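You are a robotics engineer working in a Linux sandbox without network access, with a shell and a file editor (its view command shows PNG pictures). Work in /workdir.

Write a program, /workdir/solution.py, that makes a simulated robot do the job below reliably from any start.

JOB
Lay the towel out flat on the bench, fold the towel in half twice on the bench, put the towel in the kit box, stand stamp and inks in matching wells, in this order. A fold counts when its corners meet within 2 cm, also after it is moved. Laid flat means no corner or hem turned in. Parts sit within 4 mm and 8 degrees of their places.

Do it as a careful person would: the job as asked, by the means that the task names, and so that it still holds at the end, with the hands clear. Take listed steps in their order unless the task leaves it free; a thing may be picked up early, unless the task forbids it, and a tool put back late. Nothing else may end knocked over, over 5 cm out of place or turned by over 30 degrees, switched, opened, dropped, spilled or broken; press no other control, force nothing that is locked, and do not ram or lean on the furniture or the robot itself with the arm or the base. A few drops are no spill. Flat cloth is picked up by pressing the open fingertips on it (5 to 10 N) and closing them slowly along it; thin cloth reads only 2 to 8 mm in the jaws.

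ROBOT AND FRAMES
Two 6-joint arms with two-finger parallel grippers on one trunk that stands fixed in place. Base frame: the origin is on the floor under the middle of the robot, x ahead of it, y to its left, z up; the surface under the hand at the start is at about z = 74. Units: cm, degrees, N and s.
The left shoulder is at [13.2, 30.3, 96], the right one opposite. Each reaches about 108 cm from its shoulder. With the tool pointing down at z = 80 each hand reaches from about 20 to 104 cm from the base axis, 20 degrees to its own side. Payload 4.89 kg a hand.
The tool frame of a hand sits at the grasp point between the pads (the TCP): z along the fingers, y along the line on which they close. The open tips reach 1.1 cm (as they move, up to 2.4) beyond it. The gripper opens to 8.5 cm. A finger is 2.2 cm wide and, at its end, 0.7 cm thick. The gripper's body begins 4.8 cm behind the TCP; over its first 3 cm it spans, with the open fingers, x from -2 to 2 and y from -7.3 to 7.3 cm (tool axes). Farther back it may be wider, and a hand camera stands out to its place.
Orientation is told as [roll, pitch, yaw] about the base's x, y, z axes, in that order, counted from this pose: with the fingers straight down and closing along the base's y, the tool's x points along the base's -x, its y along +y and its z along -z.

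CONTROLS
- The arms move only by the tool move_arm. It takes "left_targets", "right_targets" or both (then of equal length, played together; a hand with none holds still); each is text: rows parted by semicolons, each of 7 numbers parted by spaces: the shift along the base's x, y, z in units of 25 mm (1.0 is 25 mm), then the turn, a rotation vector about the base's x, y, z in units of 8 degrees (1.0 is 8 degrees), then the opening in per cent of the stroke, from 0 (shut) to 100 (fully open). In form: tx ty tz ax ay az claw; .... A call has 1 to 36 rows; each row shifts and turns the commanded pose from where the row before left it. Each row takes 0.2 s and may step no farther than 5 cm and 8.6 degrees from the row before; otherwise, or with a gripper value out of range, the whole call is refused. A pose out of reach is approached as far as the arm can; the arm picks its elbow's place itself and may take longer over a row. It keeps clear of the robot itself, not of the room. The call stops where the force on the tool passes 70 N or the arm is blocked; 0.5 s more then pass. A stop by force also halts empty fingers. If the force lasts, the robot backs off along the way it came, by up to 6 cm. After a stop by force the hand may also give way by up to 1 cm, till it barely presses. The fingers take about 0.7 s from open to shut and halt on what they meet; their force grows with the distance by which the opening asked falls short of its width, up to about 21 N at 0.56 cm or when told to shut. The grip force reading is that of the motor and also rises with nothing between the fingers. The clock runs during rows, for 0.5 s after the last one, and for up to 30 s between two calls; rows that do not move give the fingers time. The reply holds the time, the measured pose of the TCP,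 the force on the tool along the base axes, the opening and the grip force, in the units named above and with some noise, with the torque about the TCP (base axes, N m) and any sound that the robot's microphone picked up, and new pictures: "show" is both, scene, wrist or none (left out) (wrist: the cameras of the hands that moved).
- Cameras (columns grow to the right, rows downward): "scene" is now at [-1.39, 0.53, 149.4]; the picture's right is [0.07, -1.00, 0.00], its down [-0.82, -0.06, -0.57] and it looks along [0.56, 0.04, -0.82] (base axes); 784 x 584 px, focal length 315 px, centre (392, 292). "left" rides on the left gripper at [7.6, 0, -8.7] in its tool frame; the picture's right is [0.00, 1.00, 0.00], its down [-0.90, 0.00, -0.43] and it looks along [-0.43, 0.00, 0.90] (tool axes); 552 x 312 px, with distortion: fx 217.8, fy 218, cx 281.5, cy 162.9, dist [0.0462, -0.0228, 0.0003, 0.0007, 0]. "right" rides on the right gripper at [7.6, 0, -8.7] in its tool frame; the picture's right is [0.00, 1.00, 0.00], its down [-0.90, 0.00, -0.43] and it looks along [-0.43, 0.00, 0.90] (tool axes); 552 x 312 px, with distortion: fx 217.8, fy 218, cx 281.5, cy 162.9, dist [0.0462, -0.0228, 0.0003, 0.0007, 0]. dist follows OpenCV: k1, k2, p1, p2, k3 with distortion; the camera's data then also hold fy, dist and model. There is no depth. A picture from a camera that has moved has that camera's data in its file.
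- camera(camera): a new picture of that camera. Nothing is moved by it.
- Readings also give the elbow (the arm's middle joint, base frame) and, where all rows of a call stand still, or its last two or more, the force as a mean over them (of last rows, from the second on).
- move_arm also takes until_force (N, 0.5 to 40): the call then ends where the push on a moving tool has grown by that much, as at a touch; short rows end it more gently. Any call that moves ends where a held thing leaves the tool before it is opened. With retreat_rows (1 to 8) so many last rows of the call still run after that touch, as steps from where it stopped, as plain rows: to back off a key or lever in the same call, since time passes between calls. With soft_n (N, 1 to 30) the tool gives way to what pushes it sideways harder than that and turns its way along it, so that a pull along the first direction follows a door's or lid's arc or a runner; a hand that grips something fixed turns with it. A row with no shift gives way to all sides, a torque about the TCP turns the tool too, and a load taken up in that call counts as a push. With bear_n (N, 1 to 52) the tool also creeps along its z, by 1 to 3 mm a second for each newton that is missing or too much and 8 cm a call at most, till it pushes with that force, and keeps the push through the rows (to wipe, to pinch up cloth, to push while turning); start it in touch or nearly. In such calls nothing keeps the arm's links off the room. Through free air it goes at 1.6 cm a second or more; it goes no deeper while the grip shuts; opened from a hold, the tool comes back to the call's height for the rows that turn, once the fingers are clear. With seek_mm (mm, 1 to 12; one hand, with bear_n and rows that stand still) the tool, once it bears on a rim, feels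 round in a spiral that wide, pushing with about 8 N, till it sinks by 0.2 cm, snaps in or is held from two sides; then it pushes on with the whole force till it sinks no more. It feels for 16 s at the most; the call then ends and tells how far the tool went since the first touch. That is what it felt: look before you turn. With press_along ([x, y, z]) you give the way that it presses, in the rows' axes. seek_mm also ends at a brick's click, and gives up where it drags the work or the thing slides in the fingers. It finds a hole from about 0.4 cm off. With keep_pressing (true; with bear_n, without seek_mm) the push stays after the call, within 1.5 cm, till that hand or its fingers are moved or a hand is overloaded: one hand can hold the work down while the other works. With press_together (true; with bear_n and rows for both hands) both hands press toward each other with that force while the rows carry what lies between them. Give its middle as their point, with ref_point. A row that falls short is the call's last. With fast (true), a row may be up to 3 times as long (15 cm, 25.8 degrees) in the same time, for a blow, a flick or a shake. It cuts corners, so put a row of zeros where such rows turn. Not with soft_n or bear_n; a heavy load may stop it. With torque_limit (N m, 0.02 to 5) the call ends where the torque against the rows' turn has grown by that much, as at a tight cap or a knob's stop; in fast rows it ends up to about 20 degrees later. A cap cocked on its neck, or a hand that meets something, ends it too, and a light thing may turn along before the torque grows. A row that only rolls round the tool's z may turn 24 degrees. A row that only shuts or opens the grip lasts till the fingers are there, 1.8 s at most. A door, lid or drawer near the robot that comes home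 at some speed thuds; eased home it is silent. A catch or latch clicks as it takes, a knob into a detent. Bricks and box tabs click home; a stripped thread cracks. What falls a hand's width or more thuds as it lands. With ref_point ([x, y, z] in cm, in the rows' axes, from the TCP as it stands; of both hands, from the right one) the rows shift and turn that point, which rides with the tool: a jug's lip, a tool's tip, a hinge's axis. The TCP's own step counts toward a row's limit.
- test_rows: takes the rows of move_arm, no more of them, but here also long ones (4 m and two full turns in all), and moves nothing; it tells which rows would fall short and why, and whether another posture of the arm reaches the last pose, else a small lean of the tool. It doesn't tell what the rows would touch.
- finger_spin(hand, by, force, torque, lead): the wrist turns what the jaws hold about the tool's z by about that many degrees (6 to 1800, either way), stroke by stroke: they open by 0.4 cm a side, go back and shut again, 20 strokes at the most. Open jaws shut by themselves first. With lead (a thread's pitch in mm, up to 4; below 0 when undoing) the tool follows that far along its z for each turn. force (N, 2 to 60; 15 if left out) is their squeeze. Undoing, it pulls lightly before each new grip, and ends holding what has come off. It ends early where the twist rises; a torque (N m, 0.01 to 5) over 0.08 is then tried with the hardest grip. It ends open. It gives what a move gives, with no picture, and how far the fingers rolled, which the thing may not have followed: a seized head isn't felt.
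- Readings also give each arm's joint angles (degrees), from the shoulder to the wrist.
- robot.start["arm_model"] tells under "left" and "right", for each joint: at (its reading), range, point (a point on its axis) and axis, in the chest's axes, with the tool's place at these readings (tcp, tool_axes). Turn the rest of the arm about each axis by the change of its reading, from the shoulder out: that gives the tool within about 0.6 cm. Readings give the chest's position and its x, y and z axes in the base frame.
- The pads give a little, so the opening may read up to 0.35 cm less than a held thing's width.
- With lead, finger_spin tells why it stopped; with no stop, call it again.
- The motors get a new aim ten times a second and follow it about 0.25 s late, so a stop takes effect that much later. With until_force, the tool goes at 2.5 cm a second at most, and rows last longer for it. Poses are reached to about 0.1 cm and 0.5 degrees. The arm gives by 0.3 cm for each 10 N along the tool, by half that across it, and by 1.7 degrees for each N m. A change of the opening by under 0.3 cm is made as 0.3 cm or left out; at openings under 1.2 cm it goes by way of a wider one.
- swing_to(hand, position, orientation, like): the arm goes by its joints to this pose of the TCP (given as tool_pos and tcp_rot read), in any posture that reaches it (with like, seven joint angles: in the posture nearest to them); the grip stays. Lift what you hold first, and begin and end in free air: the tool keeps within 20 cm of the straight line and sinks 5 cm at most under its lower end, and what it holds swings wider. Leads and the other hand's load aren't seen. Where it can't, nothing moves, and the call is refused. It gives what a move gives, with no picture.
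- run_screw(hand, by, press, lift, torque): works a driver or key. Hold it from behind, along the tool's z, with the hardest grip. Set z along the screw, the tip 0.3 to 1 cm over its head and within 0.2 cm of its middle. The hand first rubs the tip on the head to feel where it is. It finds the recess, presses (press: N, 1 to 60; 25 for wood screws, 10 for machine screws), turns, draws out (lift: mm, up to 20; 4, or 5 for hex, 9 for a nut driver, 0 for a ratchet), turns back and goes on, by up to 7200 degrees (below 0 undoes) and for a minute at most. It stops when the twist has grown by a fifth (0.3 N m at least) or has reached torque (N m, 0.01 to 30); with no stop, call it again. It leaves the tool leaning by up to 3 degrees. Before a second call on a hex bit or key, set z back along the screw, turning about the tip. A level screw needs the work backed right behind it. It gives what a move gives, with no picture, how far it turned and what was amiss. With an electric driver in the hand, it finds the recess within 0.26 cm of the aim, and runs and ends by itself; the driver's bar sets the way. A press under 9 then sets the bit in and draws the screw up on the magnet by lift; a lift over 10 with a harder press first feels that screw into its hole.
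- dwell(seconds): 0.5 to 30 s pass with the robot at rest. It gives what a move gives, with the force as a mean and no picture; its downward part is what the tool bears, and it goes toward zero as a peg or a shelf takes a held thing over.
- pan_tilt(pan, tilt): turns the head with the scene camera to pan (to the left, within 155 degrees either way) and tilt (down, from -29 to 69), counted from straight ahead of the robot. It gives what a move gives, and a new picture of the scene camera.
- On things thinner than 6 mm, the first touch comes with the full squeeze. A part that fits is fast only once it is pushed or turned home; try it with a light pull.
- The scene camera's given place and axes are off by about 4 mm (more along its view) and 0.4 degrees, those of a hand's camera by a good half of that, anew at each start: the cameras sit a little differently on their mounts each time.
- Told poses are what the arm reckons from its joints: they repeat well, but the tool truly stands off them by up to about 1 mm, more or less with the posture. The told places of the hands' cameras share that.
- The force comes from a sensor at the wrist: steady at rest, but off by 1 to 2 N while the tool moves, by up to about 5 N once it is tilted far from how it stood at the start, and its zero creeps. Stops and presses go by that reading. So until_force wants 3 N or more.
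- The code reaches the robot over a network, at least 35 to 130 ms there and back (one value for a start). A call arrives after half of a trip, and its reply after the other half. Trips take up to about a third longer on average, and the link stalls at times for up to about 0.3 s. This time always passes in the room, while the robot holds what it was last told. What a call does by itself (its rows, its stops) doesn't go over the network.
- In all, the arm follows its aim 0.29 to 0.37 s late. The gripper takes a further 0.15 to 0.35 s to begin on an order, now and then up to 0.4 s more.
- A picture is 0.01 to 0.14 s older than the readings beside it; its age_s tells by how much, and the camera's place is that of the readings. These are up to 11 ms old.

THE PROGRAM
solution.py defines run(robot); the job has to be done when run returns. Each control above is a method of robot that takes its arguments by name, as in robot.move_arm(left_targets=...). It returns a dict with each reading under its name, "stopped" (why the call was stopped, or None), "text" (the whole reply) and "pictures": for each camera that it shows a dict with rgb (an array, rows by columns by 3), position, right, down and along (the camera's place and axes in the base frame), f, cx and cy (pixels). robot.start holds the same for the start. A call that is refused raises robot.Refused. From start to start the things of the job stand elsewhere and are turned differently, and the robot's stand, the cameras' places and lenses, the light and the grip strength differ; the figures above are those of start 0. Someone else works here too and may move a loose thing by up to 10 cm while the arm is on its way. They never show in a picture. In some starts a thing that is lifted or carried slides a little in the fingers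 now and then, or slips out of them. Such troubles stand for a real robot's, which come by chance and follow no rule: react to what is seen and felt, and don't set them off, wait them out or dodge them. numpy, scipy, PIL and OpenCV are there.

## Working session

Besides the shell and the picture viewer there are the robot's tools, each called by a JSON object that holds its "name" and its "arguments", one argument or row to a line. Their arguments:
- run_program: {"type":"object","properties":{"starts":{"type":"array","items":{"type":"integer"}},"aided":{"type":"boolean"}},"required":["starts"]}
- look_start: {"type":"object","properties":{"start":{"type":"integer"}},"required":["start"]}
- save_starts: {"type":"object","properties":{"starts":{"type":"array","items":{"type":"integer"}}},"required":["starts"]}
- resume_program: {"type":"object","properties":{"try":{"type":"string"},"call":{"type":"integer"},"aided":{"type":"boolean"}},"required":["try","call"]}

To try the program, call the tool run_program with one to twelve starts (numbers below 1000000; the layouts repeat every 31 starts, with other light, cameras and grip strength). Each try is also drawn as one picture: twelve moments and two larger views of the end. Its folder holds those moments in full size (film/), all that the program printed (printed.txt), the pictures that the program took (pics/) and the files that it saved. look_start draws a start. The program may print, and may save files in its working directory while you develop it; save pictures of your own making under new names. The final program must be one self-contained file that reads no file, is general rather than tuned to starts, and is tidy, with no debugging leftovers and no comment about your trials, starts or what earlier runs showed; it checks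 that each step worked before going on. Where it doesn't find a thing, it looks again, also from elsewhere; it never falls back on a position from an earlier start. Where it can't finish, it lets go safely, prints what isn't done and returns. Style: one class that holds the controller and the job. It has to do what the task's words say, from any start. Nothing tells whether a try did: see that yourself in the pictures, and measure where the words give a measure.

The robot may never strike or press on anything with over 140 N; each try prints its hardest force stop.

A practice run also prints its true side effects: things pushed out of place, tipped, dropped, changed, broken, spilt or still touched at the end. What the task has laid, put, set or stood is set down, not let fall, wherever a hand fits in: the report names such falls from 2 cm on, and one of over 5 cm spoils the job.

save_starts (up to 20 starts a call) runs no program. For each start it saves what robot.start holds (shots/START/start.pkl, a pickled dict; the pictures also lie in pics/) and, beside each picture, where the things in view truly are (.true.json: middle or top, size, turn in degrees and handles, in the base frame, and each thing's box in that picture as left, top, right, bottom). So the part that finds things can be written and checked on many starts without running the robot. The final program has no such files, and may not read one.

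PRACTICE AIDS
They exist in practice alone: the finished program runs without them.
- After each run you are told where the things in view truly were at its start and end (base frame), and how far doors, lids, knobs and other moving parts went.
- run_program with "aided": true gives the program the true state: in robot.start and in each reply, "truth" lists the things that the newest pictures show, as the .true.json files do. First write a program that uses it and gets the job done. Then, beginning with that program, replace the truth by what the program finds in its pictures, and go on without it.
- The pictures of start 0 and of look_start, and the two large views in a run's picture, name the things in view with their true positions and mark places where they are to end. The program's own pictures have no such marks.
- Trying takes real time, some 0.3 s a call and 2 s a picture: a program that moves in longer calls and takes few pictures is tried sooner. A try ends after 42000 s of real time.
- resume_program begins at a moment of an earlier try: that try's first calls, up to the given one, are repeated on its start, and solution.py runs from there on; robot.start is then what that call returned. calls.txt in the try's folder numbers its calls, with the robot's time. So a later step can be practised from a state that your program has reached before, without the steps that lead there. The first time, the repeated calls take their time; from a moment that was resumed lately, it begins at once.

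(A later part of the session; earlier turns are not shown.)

```bash
cd /workdir; wc -l src/*.py; cat src/00_head.py src/10_arm.py
```

```text
   139 src/00_head.py
   284 src/10_arm.py
   165 src/20_see.py
   200 src/30_survey.py
   193 src/40_towel_see.py
   387 src/50_towel_hold.py
   132 src/55_smooth.py
   150 src/60_fold.py
   190 src/70_parts.py
  1840 total
"""Lay a towel flat, fold it twice, put it in the kit box, then seat the stamp and the inks.

Units are cm, degrees and N, in the base frame.  A hand's pose is six numbers: the point where
its shut fingertips meet, its yaw, and its lean (a level vector toward which the fingers point,
as long as the angle by which they leave the vertical).
"""
from itertools import combinations, permutations, product
from types import SimpleNamespace

import cv2
import numpy as np
from scipy import ndimage
from scipy.spatial.transform import Rotation

HANDS = ("left", "right")
SIDE = {"left": 1.0, "right": -1.0}
OTHER = {"left": "right", "right": "left"}
NEAR, FAR = -1, 1               # the towel's two long sides, and the ways toward them

BENCH_Z = 74.0
STROKE = 8.5                    # widest opening of the jaws
TIP = 2.4                       # from the TCP to the shut fingertips
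CAMERA_MOUNT = (-7.6, 0.0, 8.7 + TIP)   # a hand's camera, from its fingertips
FINGERTIP_HALVES = (0.9, 0.5)   # of the end face of the shut fingers
WRIST_RANGE = 168.0
MAX_LEAN = 42.0                 # at the bench; with more, the forearm comes down on things
ARM_GAP = 3.5                   # least room between the two arms
ROOM = (15.0, 135.0, -105.0, 115.0)     # x and y bounds of the bench map
WOOD = np.array([1.17, 1.0, 0.815])     # the bench's colour in a balanced picture
WOOD_WARMTH = 0.35

TOWEL_LONG, TOWEL_SHORT = 47.3, 34.4
TOWEL_DIAGONAL = float(np.hypot(TOWEL_LONG, TOWEL_SHORT))
PAD_LONG, PAD_SHORT = TOWEL_LONG / 2, TOWEL_SHORT / 2      # the towel, folded twice
LAYER = 0.1                     # thickness of the cloth under a fingertip
FIRM = 0.135                    # jaws narrower than this hold cloth by its very edge
DOUBLED = 0.225                 # jaws wider than this hold more than one layer
OUTLINE_STEP = 0.2
RIM = np.array([(a, b) for a in np.linspace(-0.5, 0.5, 11) for b in np.linspace(-0.5, 0.5, 9)
                if 0.5 in (abs(a), abs(b))])        # points round a unit square
BITES = (2.6, 3.0, 3.8, 4.8)    # how much of a corner a pinch takes in, try after try
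TRAIL_WIDTHS = (7, 10, 13, 14, 14, 12, 10, 8, 6)    # room beside a trailed towel, tail to head
KINK = 1.5                      # length of the tip that a pinch may fold over
SCOOP_ROWS = (3, 2, 1, 2, 2, 3, 2, 1, 2)
FOLD_DRAG = {FAR: 0.0, NEAR: 15.0}      # how far the towel is drawn nearer as this side is lifted
FOLD_RISE = {FAR: ((0.14, 7.5), (0.33, 13.0), (0.45, 13.8)),    # share of the way, and height
             NEAR: ((0.38, 9.0), (0.26, 15.5), (0.40, 14.5))}
FOLD_TOP = ((0.56, 12.5),)
FOLD_FALL = ((0.78, 9.3), (0.93, 4.8), (0.98, 1.8), (1.0, 1.2))
FOLD_SLANT = 52.0               # between a laid corner and the way of the fold
INSET = 2.15                    # of a pinch from both edges at a corner
CREASE_BITES = (5.0, 5.8, 4.4)

WELL_PITCH, STAMP_PITCH = 5.4, 5.8
WELL_Z = BENCH_Z + 2.3          # top of the insert that holds the wells
RING_RADIUS = 2.47
CAP_RADIUS = 1.8
POT_HEIGHT = 4.9
STAMP_SIDE, BLOCK_HEIGHT, STAMP_HEIGHT = 3.8, 2.7, 6.3
KNOB_RADIUS = 1.28
TRAY_Z = BENCH_Z + 0.5          # floor of the tray, and of the box
BOX_HALF, BOX_DEPTH = 14.5, 3.1
BAY_HALVES = np.array([13.8, 10.5])     # of the box's compartment for the towel
INKS = ("red", "yellow", "green", "blue")
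PART_HEIGHT = {"stamp": STAMP_HEIGHT, **dict.fromkeys(INKS, POT_HEIGHT)}
GRIP_HEIGHT = {"stamp": BLOCK_HEIGHT, **dict.fromkeys(INKS, 2.4)}    # fingertips above a part's foot


class KitJob:
    """Controls the two arms and carries out the job."""

    def __init__(self, robot):
        self.robot = robot
        self.state = dict(robot.start)
        self.opening = {hand: self.state[hand + "_grip_width"] for hand in HANDS}
        self.arms = {hand: self.measure_arm(robot.start["arm_model"][hand]) for hand in HANDS}
        self.mount_error = {"left": np.zeros(3), "right": np.zeros(3), "scene": np.zeros(3)}
        self.wood_seen = {camera: [] for camera in self.mount_error}
        self.bench = None
        self.box = None
        self.parts = {}
        self.done = []
        self.site = None
        self.towel_near = None
        self.misses = []
        self.laid = []

    # ------------------------------------------------------------------ small geometry

    @staticmethod
    def changed(record, **fields):
        return SimpleNamespace(**{**vars(record), **fields})

    @staticmethod
    def unit(vector):
        vector = np.asarray(vector, float)
        return vector / np.maximum(np.linalg.norm(vector, axis=-1, keepdims=True), 1e-9)

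    @staticmethod
    def heading(vector):
        return float(np.degrees(np.arctan2(vector[1], vector[0])))

    @staticmethod
    def toward(degrees):
        return np.array([np.cos(np.radians(degrees)), np.sin(np.radians(degrees))])

    @staticmethod
    def leftward(vector):
        return np.array([-vector[1], vector[0]])

    @staticmethod
    def wrap(degrees, period=360.0):
        return (degrees + period / 2) % period - period / 2

    @staticmethod
    def gap(a, b):
        return float(np.linalg.norm(np.asarray(a)[:2] - np.asarray(b)[:2]))

    @staticmethod
    def at(point, z, yaw, lean=(0.0, 0.0)):
        return np.array([point[0], point[1], z, yaw, lean[0], lean[1]], float)

    @staticmethod
    def shifted(pose, by=(0.0, 0.0), z=None):
        pose = np.array(pose, float)
        pose[:2] += by
        if z is not None:
            pose[2] = z
        return pose

    @staticmethod
    def raised(pose, by):
        return pose + [0, 0, by, 0, 0, 0]

    def arc(self, first, last, profile):
        """Poses between two others, each given by its share of the way and its height."""
        return [self.shifted(first + share * (last - first), z=BENCH_Z + height)
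                for share, height in profile]

    # ------------------------------------------------------------------ arm model

    def measure_arm(self, model):
        """Link lengths and offsets of one arm, from the robot's own description."""
        points = np.array(model["point"]) + self.state["chest position"]
        normal = np.array(model["axis"][1])
        base, shoulder, _, elbow, wrist, _, flange = points

        def in_plane(vector):
            return np.linalg.norm(vector - normal * (vector @ normal))

        tcp = np.array(model["tcp"]) + self.state["chest position"]
        knuckle = (flange - wrist) @ model["axis"][5]
        return SimpleNamespace(
            base=base, upper=in_plane(elbow - shoulder), fore=in_plane(wrist - elbow),
            offset=(points[5] - base) @ normal, knuckle=abs(knuckle),
            hand=abs((tcp - wrist) @ model["axis"][6]) + TIP)

    @staticmethod
    def turn_of(pose):
        lean = Rotation.from_rotvec([pose[5], -pose[4], 0.0], degrees=True)
        return lean * Rotation.from_euler("z", pose[3], degrees=True)

    def fingers_of(self, pose):
        angle = np.radians(np.hypot(pose[4], pose[5]))
        return np.append(np.sin(angle) * self.unit(pose[4:6]), -np.cos(angle))

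    def pose(self, hand):
        """The hand's present pose, with its yaw counted the way that the wrist can turn."""
        turn = Rotation.from_euler("xyz", self.state[hand + "_tcp_rot"], degrees=True)
        fingers = turn.apply([0.0, 0.0, -1.0])
        lean = np.degrees(np.arccos(np.clip(-fingers[2], -1, 1))) * self.unit(fingers[:2])
        tip = np.array(self.state[hand + "_tool_pos"]) + TIP * fingers
        pose = self.at(tip, tip[2], 0.0, lean)
        pose[3] = (self.turn_of(pose).inv() * turn).as_rotvec(degrees=True)[2]
        return self.unwound(hand, pose)

    def unwound(self, hand, pose):
        joints = self.posture(hand, pose)
        about = joints.bearing + joints.twist
        return self.at(pose, pose[2], about + self.wrap(pose[3] - about), pose[4:6])

    def posture(self, hand, pose):
        """Where the arm's joints are for a pose, and how much reach it has to spare."""
        arm = self.arms[hand]
        fingers = self.fingers_of(pose)
        knuckle = pose[:3] - arm.hand * fingers
        out = (knuckle - arm.base)[:2]
        skew = np.arcsin(np.clip(arm.offset / np.linalg.norm(out), -1, 1))
        bearing = self.heading(out) - np.degrees(skew)
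        ahead = np.append(self.toward(bearing), 0.0)
        normal = np.append(self.toward(bearing + 90), 0.0)
        forward = self.unit(np.cross(fingers, normal))
        corner = knuckle - arm.knuckle * forward
        wrist = corner - arm.offset * normal
        span = np.linalg.norm(wrist - arm.base)
        cosine = (arm.upper ** 2 + span ** 2 - arm.fore ** 2) / (2 * arm.upper * span)
        rise = np.arctan2(wrist[2] - arm.base[2], (wrist - arm.base) @ ahead)
        rise += np.arccos(np.clip(cosine, -1, 1))
        elbow = arm.base + arm.upper * (np.cos(rise) * ahead + [0.0, 0.0, np.sin(rise)])
        return SimpleNamespace(bearing=bearing, spare=arm.upper + arm.fore - span, elbow=elbow,
                               wrist=wrist, corner=corner, knuckle=knuckle,
                               inboard=arm.offset * normal,
                               cramped=span < 25 or (wrist - arm.base) @ ahead < 15,
                               twist=-self.heading(self.turn_of(pose).inv().apply(forward)))

    def reachable(self, hand, pose):
        return self.posture(hand, pose).spare >= 0.7

    def comfortable(self, hand, pose, spare=1.2):
        """Whether the arm takes a pose with room to spare, in its joints and from the wall."""
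        joints = self.posture(hand, pose)
        return (joints.spare >= spare and abs(joints.twist) < WRIST_RANGE and not joints.cramped
                and not self.overhang(hand, pose))

    def overhang(self, hand, pose):
        """By how much a hand is too near the bench's far edge, where a wall may stand."""
        if self.bench is None or pose[:2] @ self.bench.back < self.bench.depth - 35:
            return 0.0
        joints = self.posture(hand, pose)
        bulges = pose[:3] + self.turn_of(pose).apply([CAMERA_MOUNT, (0, 3, 8), (0, -3, 8)])
        bulges = np.vstack([bulges, joints.knuckle, joints.corner])
        return max((bulges[:, :2] @ self.bench.back).max() + 6.0 - self.bench.depth, 0.0)

    def allowed(self, hand, pose):
        """The nearest pose that is within reach and clear of the wall."""
        pose = self.leaned(hand, pose)
        excess = self.overhang(hand, pose)
        return self.shifted(pose, -excess * self.bench.back) if excess else pose

    def leaned(self, hand, pose, way=None):
        """The pose, leaning just as far as the arm needs (outward unless told), else drawn in."""
        if self.reachable(hand, pose):
            return pose
        outward = self.unit(pose[:2] - self.arms[hand].base[:2])
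        way = outward if way is None else way
        along, most = pose[4:6] @ way, np.clip(MAX_LEAN + pose[2] - BENCH_Z - 2, MAX_LEAN, 76)
        room = max(np.sqrt(max(along ** 2 + most ** 2 - pose[4:6] @ pose[4:6], 0)) - along, 0)

        def eased(amount):
            inward, lean = -max(amount - room, 0) * outward, min(amount, room) * way
            return pose + [*inward, 0, 0, *lean]

        low, high = 0.0, room + 30
        for _ in range(9):
            middle = (low + high) / 2
            low, high = (low, middle) if self.reachable(hand, eased(middle)) else (middle, high)
        return eased(high)

    def body(self, hand, pose, opening):
        """Spheres (x, y, z, radius) that cover the arm and its hand."""
        joints, base = self.posture(hand, pose), self.arms[hand].base
        turn = self.turn_of(pose)
        camera_side, closing, back = turn.apply([[-1, 0, 0], [0, 1, 0], [0, 0, 1]])
        tip, inboard = pose[:3], joints.inboard
        limbs = [(base + inboard, joints.elbow + inboard, 7.5),
                 (joints.elbow + inboard, joints.elbow, 7.5),
                 (joints.elbow, joints.wrist, 5.0),
                 (joints.wrist - 0.1 * inboard, joints.corner, 5.0),
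                 (1.2 * joints.corner - 0.2 * joints.knuckle, joints.knuckle, 4.7),
                 (joints.knuckle + 2 * back, tip + 11 * back, 4.7),
                 (tip + 11.5 * back - 2.5 * camera_side, tip + 12 * back + 8 * camera_side, 3.0)]
        for sign in (-1, 1):
            root = tip + 8 * back + sign * (2.5 + 0.3 * opening) * closing
            limbs.append((tip + back + sign * opening / 2 * closing, root, 2.2))
        spheres = []
        for start, end, radius in limbs:
            count = int(np.linalg.norm(end - start) / (0.6 * radius)) + 2
            spheres += [[*centre, radius] for centre in np.linspace(start, end, count)]
        return np.array(spheres)

    def headroom(self, pose, opening):
        """How far a hand, apart from its fingertips, stays above the bench and what is on it."""
        half = opening / 2
        outline = [(1.1, half + 1.3, 3.0), (2.0, half + 3.0, 5.0), (2.0, 6.4 + 0.22 * half, 8.5),
                   (4.3, 2.5, 11.0)]
        points = [(a * x, b * y, z) for x, y, z in outline for a in (-1, 1) for b in (-1, 1)]
        points += [(x, y, z) for x, z in ((-5.5, 10.0), (-9.8, 11.0)) for y in (-2.4, 2.4)]
        points = pose[:3] + self.turn_of(pose).apply(points)
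        floor = np.select([self.depth_in_bay(points) > 1, self.depth_in_box(points) > -1,
                           self.clearance(points) < 1],
                          [TRAY_Z, TRAY_Z + BOX_DEPTH, TRAY_Z + STAMP_HEIGHT], BENCH_Z)
        return float((points[:, 2] - floor).min())

    def room_between(self, poses, opening=4.0):
        """The clear distance between the two arms at these poses."""
        return self.apart(*(self.body(hand, poses[hand], opening) for hand in HANDS))

    @staticmethod
    def apart(first, second):
        distance = np.linalg.norm(first[:, None, :3] - second[None, :, :3], axis=2)
        return float((distance - first[:, None, 3] - second[None, :, 3]).min())

    def cheapest(self, options, opening):
        """Of each hand's options (a pose and a cost), the best that keep the arms apart, or None."""
        for choice in sorted(product(*options.values()), key=lambda both: sum(o.cost for o in both)):
            for hand, option in zip(options, choice):
                if not hasattr(option, "body"):
                    option.body = self.body(hand, option.pose, opening)
            if len(choice) == 1 or self.apart(choice[0].body, choice[1].body) > ARM_GAP:
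                return dict(zip(options, choice))
        return None

    # ------------------------------------------------------------------ motion

    def call(self, control, **arguments):
        reply = getattr(self.robot, control)(**arguments)
        self.state.update(reply)
        return reply

    def send(self, rows, **options):
        targets = {hand + "_targets": "; ".join(" ".join(f"{value:.4f}" for value in row)
                                                for row in own) for hand, own in rows.items()}
        return self.call("move_arm", **targets, **options)

    def rows_along(self, hand, poses):
        turns = Rotation.concatenate([self.turn_of(pose) for pose in poses])
        tcp = poses[:, :3] - TIP * turns.apply([0.0, 0.0, -1.0])
        steps = (turns[1:] * turns[:-1].inv()).as_rotvec(degrees=True)
        claw = np.full(len(steps), np.clip(100 * self.opening[hand] / STROKE, 0, 100))
        return np.column_stack([np.diff(tcp, axis=0) / 2.5, steps / 8, claw])

    def timed(self, paths, step, ease):
        """Turn waypoints into one pose a row, in step for both hands and smoothed over `ease`."""
        routes = {}
        for hand, waypoints in paths.items():
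            stops = [self.pose(hand)]
            stops += [self.unwound(hand, self.allowed(hand, pose)) for pose in waypoints]
            legs = [np.linspace(a, b, 13)[1:] for a, b in zip(stops, stops[1:])]
            routes[hand] = np.array(stops[:1] + [self.allowed(hand, p) for p in np.vstack(legs)])
        effort = 1e-6
        for hand, route in routes.items():
            rows = self.rows_along(hand, route)
            effort = np.maximum(effort, np.linalg.norm(rows[:, :3], axis=1) * 2.5 / step)
            effort = np.maximum(effort, np.linalg.norm(rows[:, 3:6], axis=1))
        clock = np.concatenate([[0.0], np.cumsum(effort)])
        ticks = np.linspace(0.0, clock[-1], int(np.ceil(clock[-1])) + 1)
        ticks = np.pad(ticks, ease - 1, mode="edge")
        window = np.ones(ease) / ease
        return {hand: np.column_stack([np.convolve(np.interp(ticks, clock, column), window, "valid")
                                       for column in route.T]) for hand, route in routes.items()}

    def move(self, paths, step=4.5, ease=2, opening=None, **options):
        """Lead each hand through its waypoints.  True if nothing stopped it and it got there."""
        if opening is not None:
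            self.opening.update({hand: opening for hand in paths})
        routes = self.timed(paths, step, ease)
        for first in range(0, len(next(iter(routes.values()))) - 1, 35):
            rows = {}
            for hand, route in routes.items():
                part = route[first + 1:first + 36]
                part = part + np.outer(np.linspace(1, 0, len(part) + 1)[1:],
                                       self.pose(hand) - route[first])
                rows[hand] = self.rows_along(hand, np.vstack([self.pose(hand), part, part[-1]]))
            try:
                if self.send(rows, **options)["stopped"]:
                    return False
            except self.robot.Refused:
                return False
        return all(np.linalg.norm(self.pose(hand)[:3] - route[-1, :3]) < 1.5
                   for hand, route in routes.items())

    def play(self, paths, counts, **options):
        """Lead each hand through its waypoints in one call, with so many rows to each."""
        clock, rows = np.cumsum([0, *counts]), {}
        for hand, path in paths.items():
            columns = [np.interp(range(clock[-1] + 1), clock, column)
                       for column in np.vstack([self.pose(hand), path]).T]
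            rows[hand] = self.rows_along(hand, np.column_stack(columns))
        return self.send(rows, **options)

    def go(self, paths, **options):
        """A move that has to arrive."""
        if not self.move(paths, **options):
            raise RuntimeError(self.state["stopped"] or "a hand did not get to its place")

    def set_jaws(self, hands, opening):
        self.opening.update({hand: opening for hand in hands})
        self.send({hand: [[0, 0, 0, 0, 0, 0, 100 * opening / STROKE]] for hand in hands})

    def width(self, hand):
        return self.state[hand + "_grip_width"]

    def risen(self, hand, z):
        """The hand's pose, upright and at least this high."""
        pose = self.pose(hand)
        return self.at(pose, max(pose[2], z), pose[3])

    def travel(self, goals, over=BENCH_Z + 12, **options):
        """Take empty hands to their goals, high enough to pass over all that is on the bench."""
        def paths():
            return {hand: [self.risen(hand, over), self.shifted(goal, z=max(goal[2], over)), goal]
                    for hand, goal in goals.items()}

        if len(goals) == 1:
            self.make_way(*paths().popitem())
        if not self.move(paths(), **options):
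            if self.state["stopped"]:
                raise RuntimeError(self.state["stopped"])
            self.park(*(hand for hand in HANDS if hand not in self.holding()))
            self.go(paths(), **options)

    def make_way(self, hand, waypoints):
        """Park the idle arm if it stands in the way of the working one."""
        idle, stops = OTHER[hand], [self.pose(hand), *waypoints]
        poses = np.vstack([np.linspace(a, b, 5) for a, b in zip(stops, stops[1:])])
        room = min(self.room_between({hand: self.leaned(hand, pose), idle: self.pose(idle)}, STROKE)
                   for pose in poses)
        if room < 6 and idle not in self.holding():
            self.park(idle)

    def parked(self, hand):
        aside = 14.0 if hand == "left" else 4.0
        return self.at(self.arms[hand].base[:2] + [42.0, aside], BENCH_Z + 26, 0.0)

    def park(self, *hands):
        self.go({hand: [self.risen(hand, BENCH_Z + 14), self.parked(hand)] for hand in hands})

    def workable(self, hand, pose, opening):
        """Whether a hand can take a pose over the bench while the other one is parked."""
        poses = {hand: pose, OTHER[hand]: self.parked(OTHER[hand])}
        return (self.comfortable(hand, pose, 0.7) and self.headroom(pose, opening) > 0.5
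                and self.room_between(poses) > ARM_GAP)
```

```bash
cd /workdir; cat src/60_fold.py; cat dev/x.py
```

```text
    # ------------------------------------------------------------------ folding

    def inspect(self, long, short, tolerance):
        """The outline of the folded towel, which has to be a clean rectangle of this size."""
        shape = self.find_towel(20 + 0.68 * long)
        if min(max(self.misfit(shape, *size)) for size in permutations((long, short))) > tolerance:
            raise RuntimeError("the towel's corners don't meet")
        return shape

    def fold_lengthwise(self, shape):
        """Bring one long hem over onto the other, taut.  Gives the side on which both then lie."""
        corners, side = self.corners_of(shape), self.held_side(shape)
        grips, goals = self.plan_pair(corners[side], -side), corners[-side]
        if grips is None:
            raise RuntimeError("the towel's corners are out of reach")
        grips = self.take(grips)
        self.carry({hand: [self.shifted(self.pose(hand), 2 * goal.ahead, BENCH_Z + 5.5)]
                    for hand, goal in goals.items()}, step=2.0)
        span = self.tauten(TOWEL_LONG + 0.5, dict.fromkeys(HANDS, 0.5))
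        askew = SIDE[min(HANDS, key=self.width)] * max(span - TOWEL_LONG + 2 * INSET, 0) / 2

        def follow(profile):
            left = self.unit(goals["left"].point - goals["right"].point)
            ahead, paths = side * self.leftward(left), {}
            for hand, grip in grips.items():
                place = ((goals["left"].point + goals["right"].point) / 2 - INSET * ahead
                         + (askew + SIDE[hand] * span / 2) * left)
                out = self.toward(self.heading(ahead) - side * SIDE[hand] * FOLD_SLANT)
                yaw = grip.last_yaw + self.wrap(self.heading(out) + 90 - grip.last_yaw, 180)
                last = self.laying_pose(hand, place, BENCH_Z + 1.2, yaw, out)
                paths[hand] = [self.at(place - (1 - share) * (TOWEL_SHORT - 2 * INSET) * ahead, BENCH_Z + height,
                                       np.interp(share, [0.1, 0.55], [grip.pose[3], yaw]),
                                       min(1.3 * share, 1) * last[4:6]) for share, height in profile]
            self.carry(paths, step=2.0)

        for goal in goals.values():
            goal.point = goal.point - FOLD_DRAG[side] * self.site.ahead
        for profile in (FOLD_RISE[side] + FOLD_TOP, FOLD_TOP):
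            follow(profile)
            for hand, goal in goals.items():
                seen = self.same_tip(self.silhouette([self.picture(hand)], goal.point, 11, 0.07), goal, 7.0)
                goal.point = seen.point + 0.5 * goal.size * goal.out
        follow(FOLD_FALL)
        self.release_corners(grips["left"].tip.hem)
        self.towel_near = np.mean([goal.point - PAD_SHORT / 2 * goal.ahead for goal in goals.values()], axis=0)
        self.lay_out(goals.values(), 2)
        return -side

    def edge_grip(self, hand, point, out, bite, thickness):
        """A grip on an edge of the folded towel; or None."""
        pose = self.stance(hand, point - (bite - 0.8) / 2 * out, out, bite + 0.8,
                           self.roll_over(thickness, bite + 0.8))
        if pose is None:
            return None
        return SimpleNamespace(hand=hand, pose=pose, out=out, bite=bite, thickness=thickness,
                               anchor=point - bite * out)

    def take_edge(self, grip, least):
        """Pinch an edge.  If the jaws hold less than this, smooth it out again and give False."""
        self.pinch({grip.hand: grip}, grip.thickness)
        if self.width(grip.hand) > least:
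            return True
        self.lift([grip.hand], -3.5, step=0.4, ease=1, until_force=3.5)
        self.stroke({grip.hand: grip.out}, 7.0, 4, (0, 8, 5))
        self.lift([grip.hand], 9)
        return False

    def crosswise_plans(self, shape, hems, bite):
        """The ways for one hand to take either end of the strip over to the other end."""
        corners = self.corners_of(shape)
        ends = {end: (corners[NEAR][end].point + corners[FAR][end].point) / 2 for end in HANDS}
        for hand, end in product(HANDS, HANDS):
            moving, stack = corners[hems][end], corners[hems][OTHER[end]]
            out = self.unit(ends[end] - ends[OTHER[end]])
            grip = self.edge_grip(hand, ends[end], out, bite, 2 * LAYER)
            if grip is None:
                continue
            middle = stack.point - (self.gap(moving.point, ends[end]) - 0.2) * stack.ahead
            goal = middle + bite * out
            last = self.laying_pose(hand, goal, BENCH_Z + 1.8, grip.pose[3], -out)
            path = [self.at((grip.anchor + goal) / 2, BENCH_Z + PAD_LONG - bite + 1.4, last[3]),
                    self.at(goal + 3.1 * out, BENCH_Z + 6.5, last[3], last[4:6] / 2), last]
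            if self.gap(last, goal) < 0.1 and all(self.workable(hand, pose, 1.6)
                                                  for pose in (grip.pose, last)):
                cost = np.hypot(*grip.pose[4:6]) + np.linalg.norm(last[4:6] - 35 * out)
                edges = [SimpleNamespace(point=middle, out=-out),
                         SimpleNamespace(point=stack.point - stack.ahead, out=-out)]
                yield SimpleNamespace(grip=grip, path=path, edges=edges, cost=cost)

    def fold_crosswise(self, hems, tolerance):
        """Fold the strip end over end.  Gives the heading of the new crease from the middle."""
        for bite in (4.8, 5.4, 4.4):
            shape = self.inspect(TOWEL_LONG, PAD_SHORT, tolerance)
            plan = min(self.crosswise_plans(shape, hems, bite), key=lambda plan: plan.cost, default=None)
            if plan and self.take_edge(plan.grip, 0.235):
                hand, out = plan.grip.hand, plan.grip.out
                self.make_way(hand, plan.path)
                self.carry({hand: plan.path[:1]}, step=2.0, ease=3)
                self.carry({hand: plan.path[1:]}, step=1.5, ease=3)
                self.release({hand: -out}, draw=5.5)
                self.towel_near = shape.centre - PAD_LONG / 2 * out
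                self.lay_out(plan.edges, 4)
                return self.heading(out)
        raise RuntimeError("the end of the folded towel could not be pinched")

    # ------------------------------------------------------------------ into the box

    def box_towel(self, heading, tolerance):
        """Take the folded towel by its crease, which lies roughly this way, and lay it in the bay."""
        for bite in CREASE_BITES:
            self.find_box()
            corners = self.box_round(self.inspect(PAD_LONG, PAD_SHORT, tolerance)).corners
            middle = corners.mean(axis=0)
            crease = max((corners + np.roll(corners, 1, axis=0)) / 2, key=self.toward(heading).dot)
            plan = self.plan_entry(crease, self.unit(crease - middle), bite)
            if plan and self.take_edge(plan.grip, 0.5):
                return self.draw_in(plan, tolerance)
        raise RuntimeError("the folded towel could not be picked up")

    def plan_entry(self, crease, out, bite):
        """A grip on the crease, and the pose in which it is laid in the bay; or None."""
        inward = -self.box.along * np.sign(self.box.along @ self.box.bay)
        goal = self.box.bay + (PAD_LONG / 2 - bite + 1.8) * inward
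        turn, plans = self.wrap(self.heading(inward) - self.heading(out)), []
        grips = [self.edge_grip(hand, crease, out, bite, 4 * LAYER) for hand in HANDS]
        for grip, slope in product(filter(None, grips), (25, 15, 5, -5)):
            last = self.at(goal, TRAY_Z + 1.5, grip.pose[3] + turn, -slope * inward)
            behind = self.at(self.box.bay - (BOX_HALF + 14) * inward, BENCH_Z + PAD_LONG + 3, last[3])
            if self.workable(grip.hand, last, 1.6):
                cost = 3 * np.hypot(*grip.pose[4:6]) + np.hypot(*self.leaned(grip.hand, behind)[4:6]) - slope
                plans.append(SimpleNamespace(grip=grip, behind=behind, last=last, inward=inward, cost=cost))
        return min(plans, key=lambda plan: plan.cost, default=None)

    def draw_in(self, plan, tolerance):
        """Lay the towel's free end behind the box and draw it over the wall, so that it stays flat."""
        hand, start = plan.grip.hand, self.pose(plan.grip.hand)
        lifted = [self.at(start[:2] - 12 * plan.grip.out, plan.behind[2], start[3]), plan.behind]
        drawn = [self.raised(plan.behind, -5), self.shifted(plan.behind, 13 * plan.inward, BENCH_Z + 10),
                 self.shifted(plan.last, -3 * plan.inward, BENCH_Z + 6), plan.last]
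        self.make_way(hand, lifted + drawn)
        self.carry({hand: lifted}, step=2.5, ease=6)
        self.carry({hand: drawn}, step=1.5, ease=3)
        self.release({hand: plan.inward}, draw=1.4)
        self.towel_near = self.box.bay
        self.find_box()
        shape = self.inspect(PAD_LONG, PAD_SHORT, tolerance + 1.5)
        if self.depth_in_bay(shape.outline).min() < -1.0:
            raise RuntimeError("the towel hangs over the wall of the box")


@guarded
def run(j):
    j.survey(); log('>> @site',j.site.centre,j.site.angle)
    for k in range(3):
        j.phase=''; shape=j.lay_flat(); log('>> FLAT',j.n,round(j.state['time']),'side',j.held_side(shape))
        try:
            j.phase='f1'; hems=j.fold_lengthwise(shape)
            j.phase='f2'; h=j.fold_crosswise(hems,3)
            j.phase='bx'; j.box_towel(h,3); log('>> BOXED',j.n,round(j.state['time']))
        except RuntimeError as e:
            log('>> ERR',j.n,str(e)[:100]); j.phase=''; j.put_down()
        j.laid=[]
class Late(Exception): pass
_ft=Dev.find_towel
def _limited(self,*a):
    if self.state['time']>(650 if self.phase else 480): raise Late()
    return _ft(self,*a)
Dev.find_towel=_limited
Dev.limit=700
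_fl=Dev.fold_lengthwise
def _iron(j,shape):
    hems=_fl(j,shape); K=np.array(j.truth['towel']['own_corners']); P={}
    for h in HANDS:
        k=max(K,key=lambda k:k[2]-(j.gap(k,j.pose(h))>8)*9); out=j.unit(hems*j.site.ahead+SIDE[h]*j.site.left); P[h]=[k[:2]-.4*out,k[:2]-.3*out]
    st=j.cheapest({h:list(j.pressings(h,P[h])) for h in HANDS},0.)
    if st:
        j.hover(st,2.5); j.play({h:[j.pose(h)] for h in HANDS},[30],bear_n=15,press_along=[0,0,-1]); j.lift(HANDS,6); j.picture('left'); gaps(j,'f1.br')
    j.keep('strip%d'%j.n,0); j.scan(j.find_towel())
    return hems
Dev.fold_lengthwise=_iron
```

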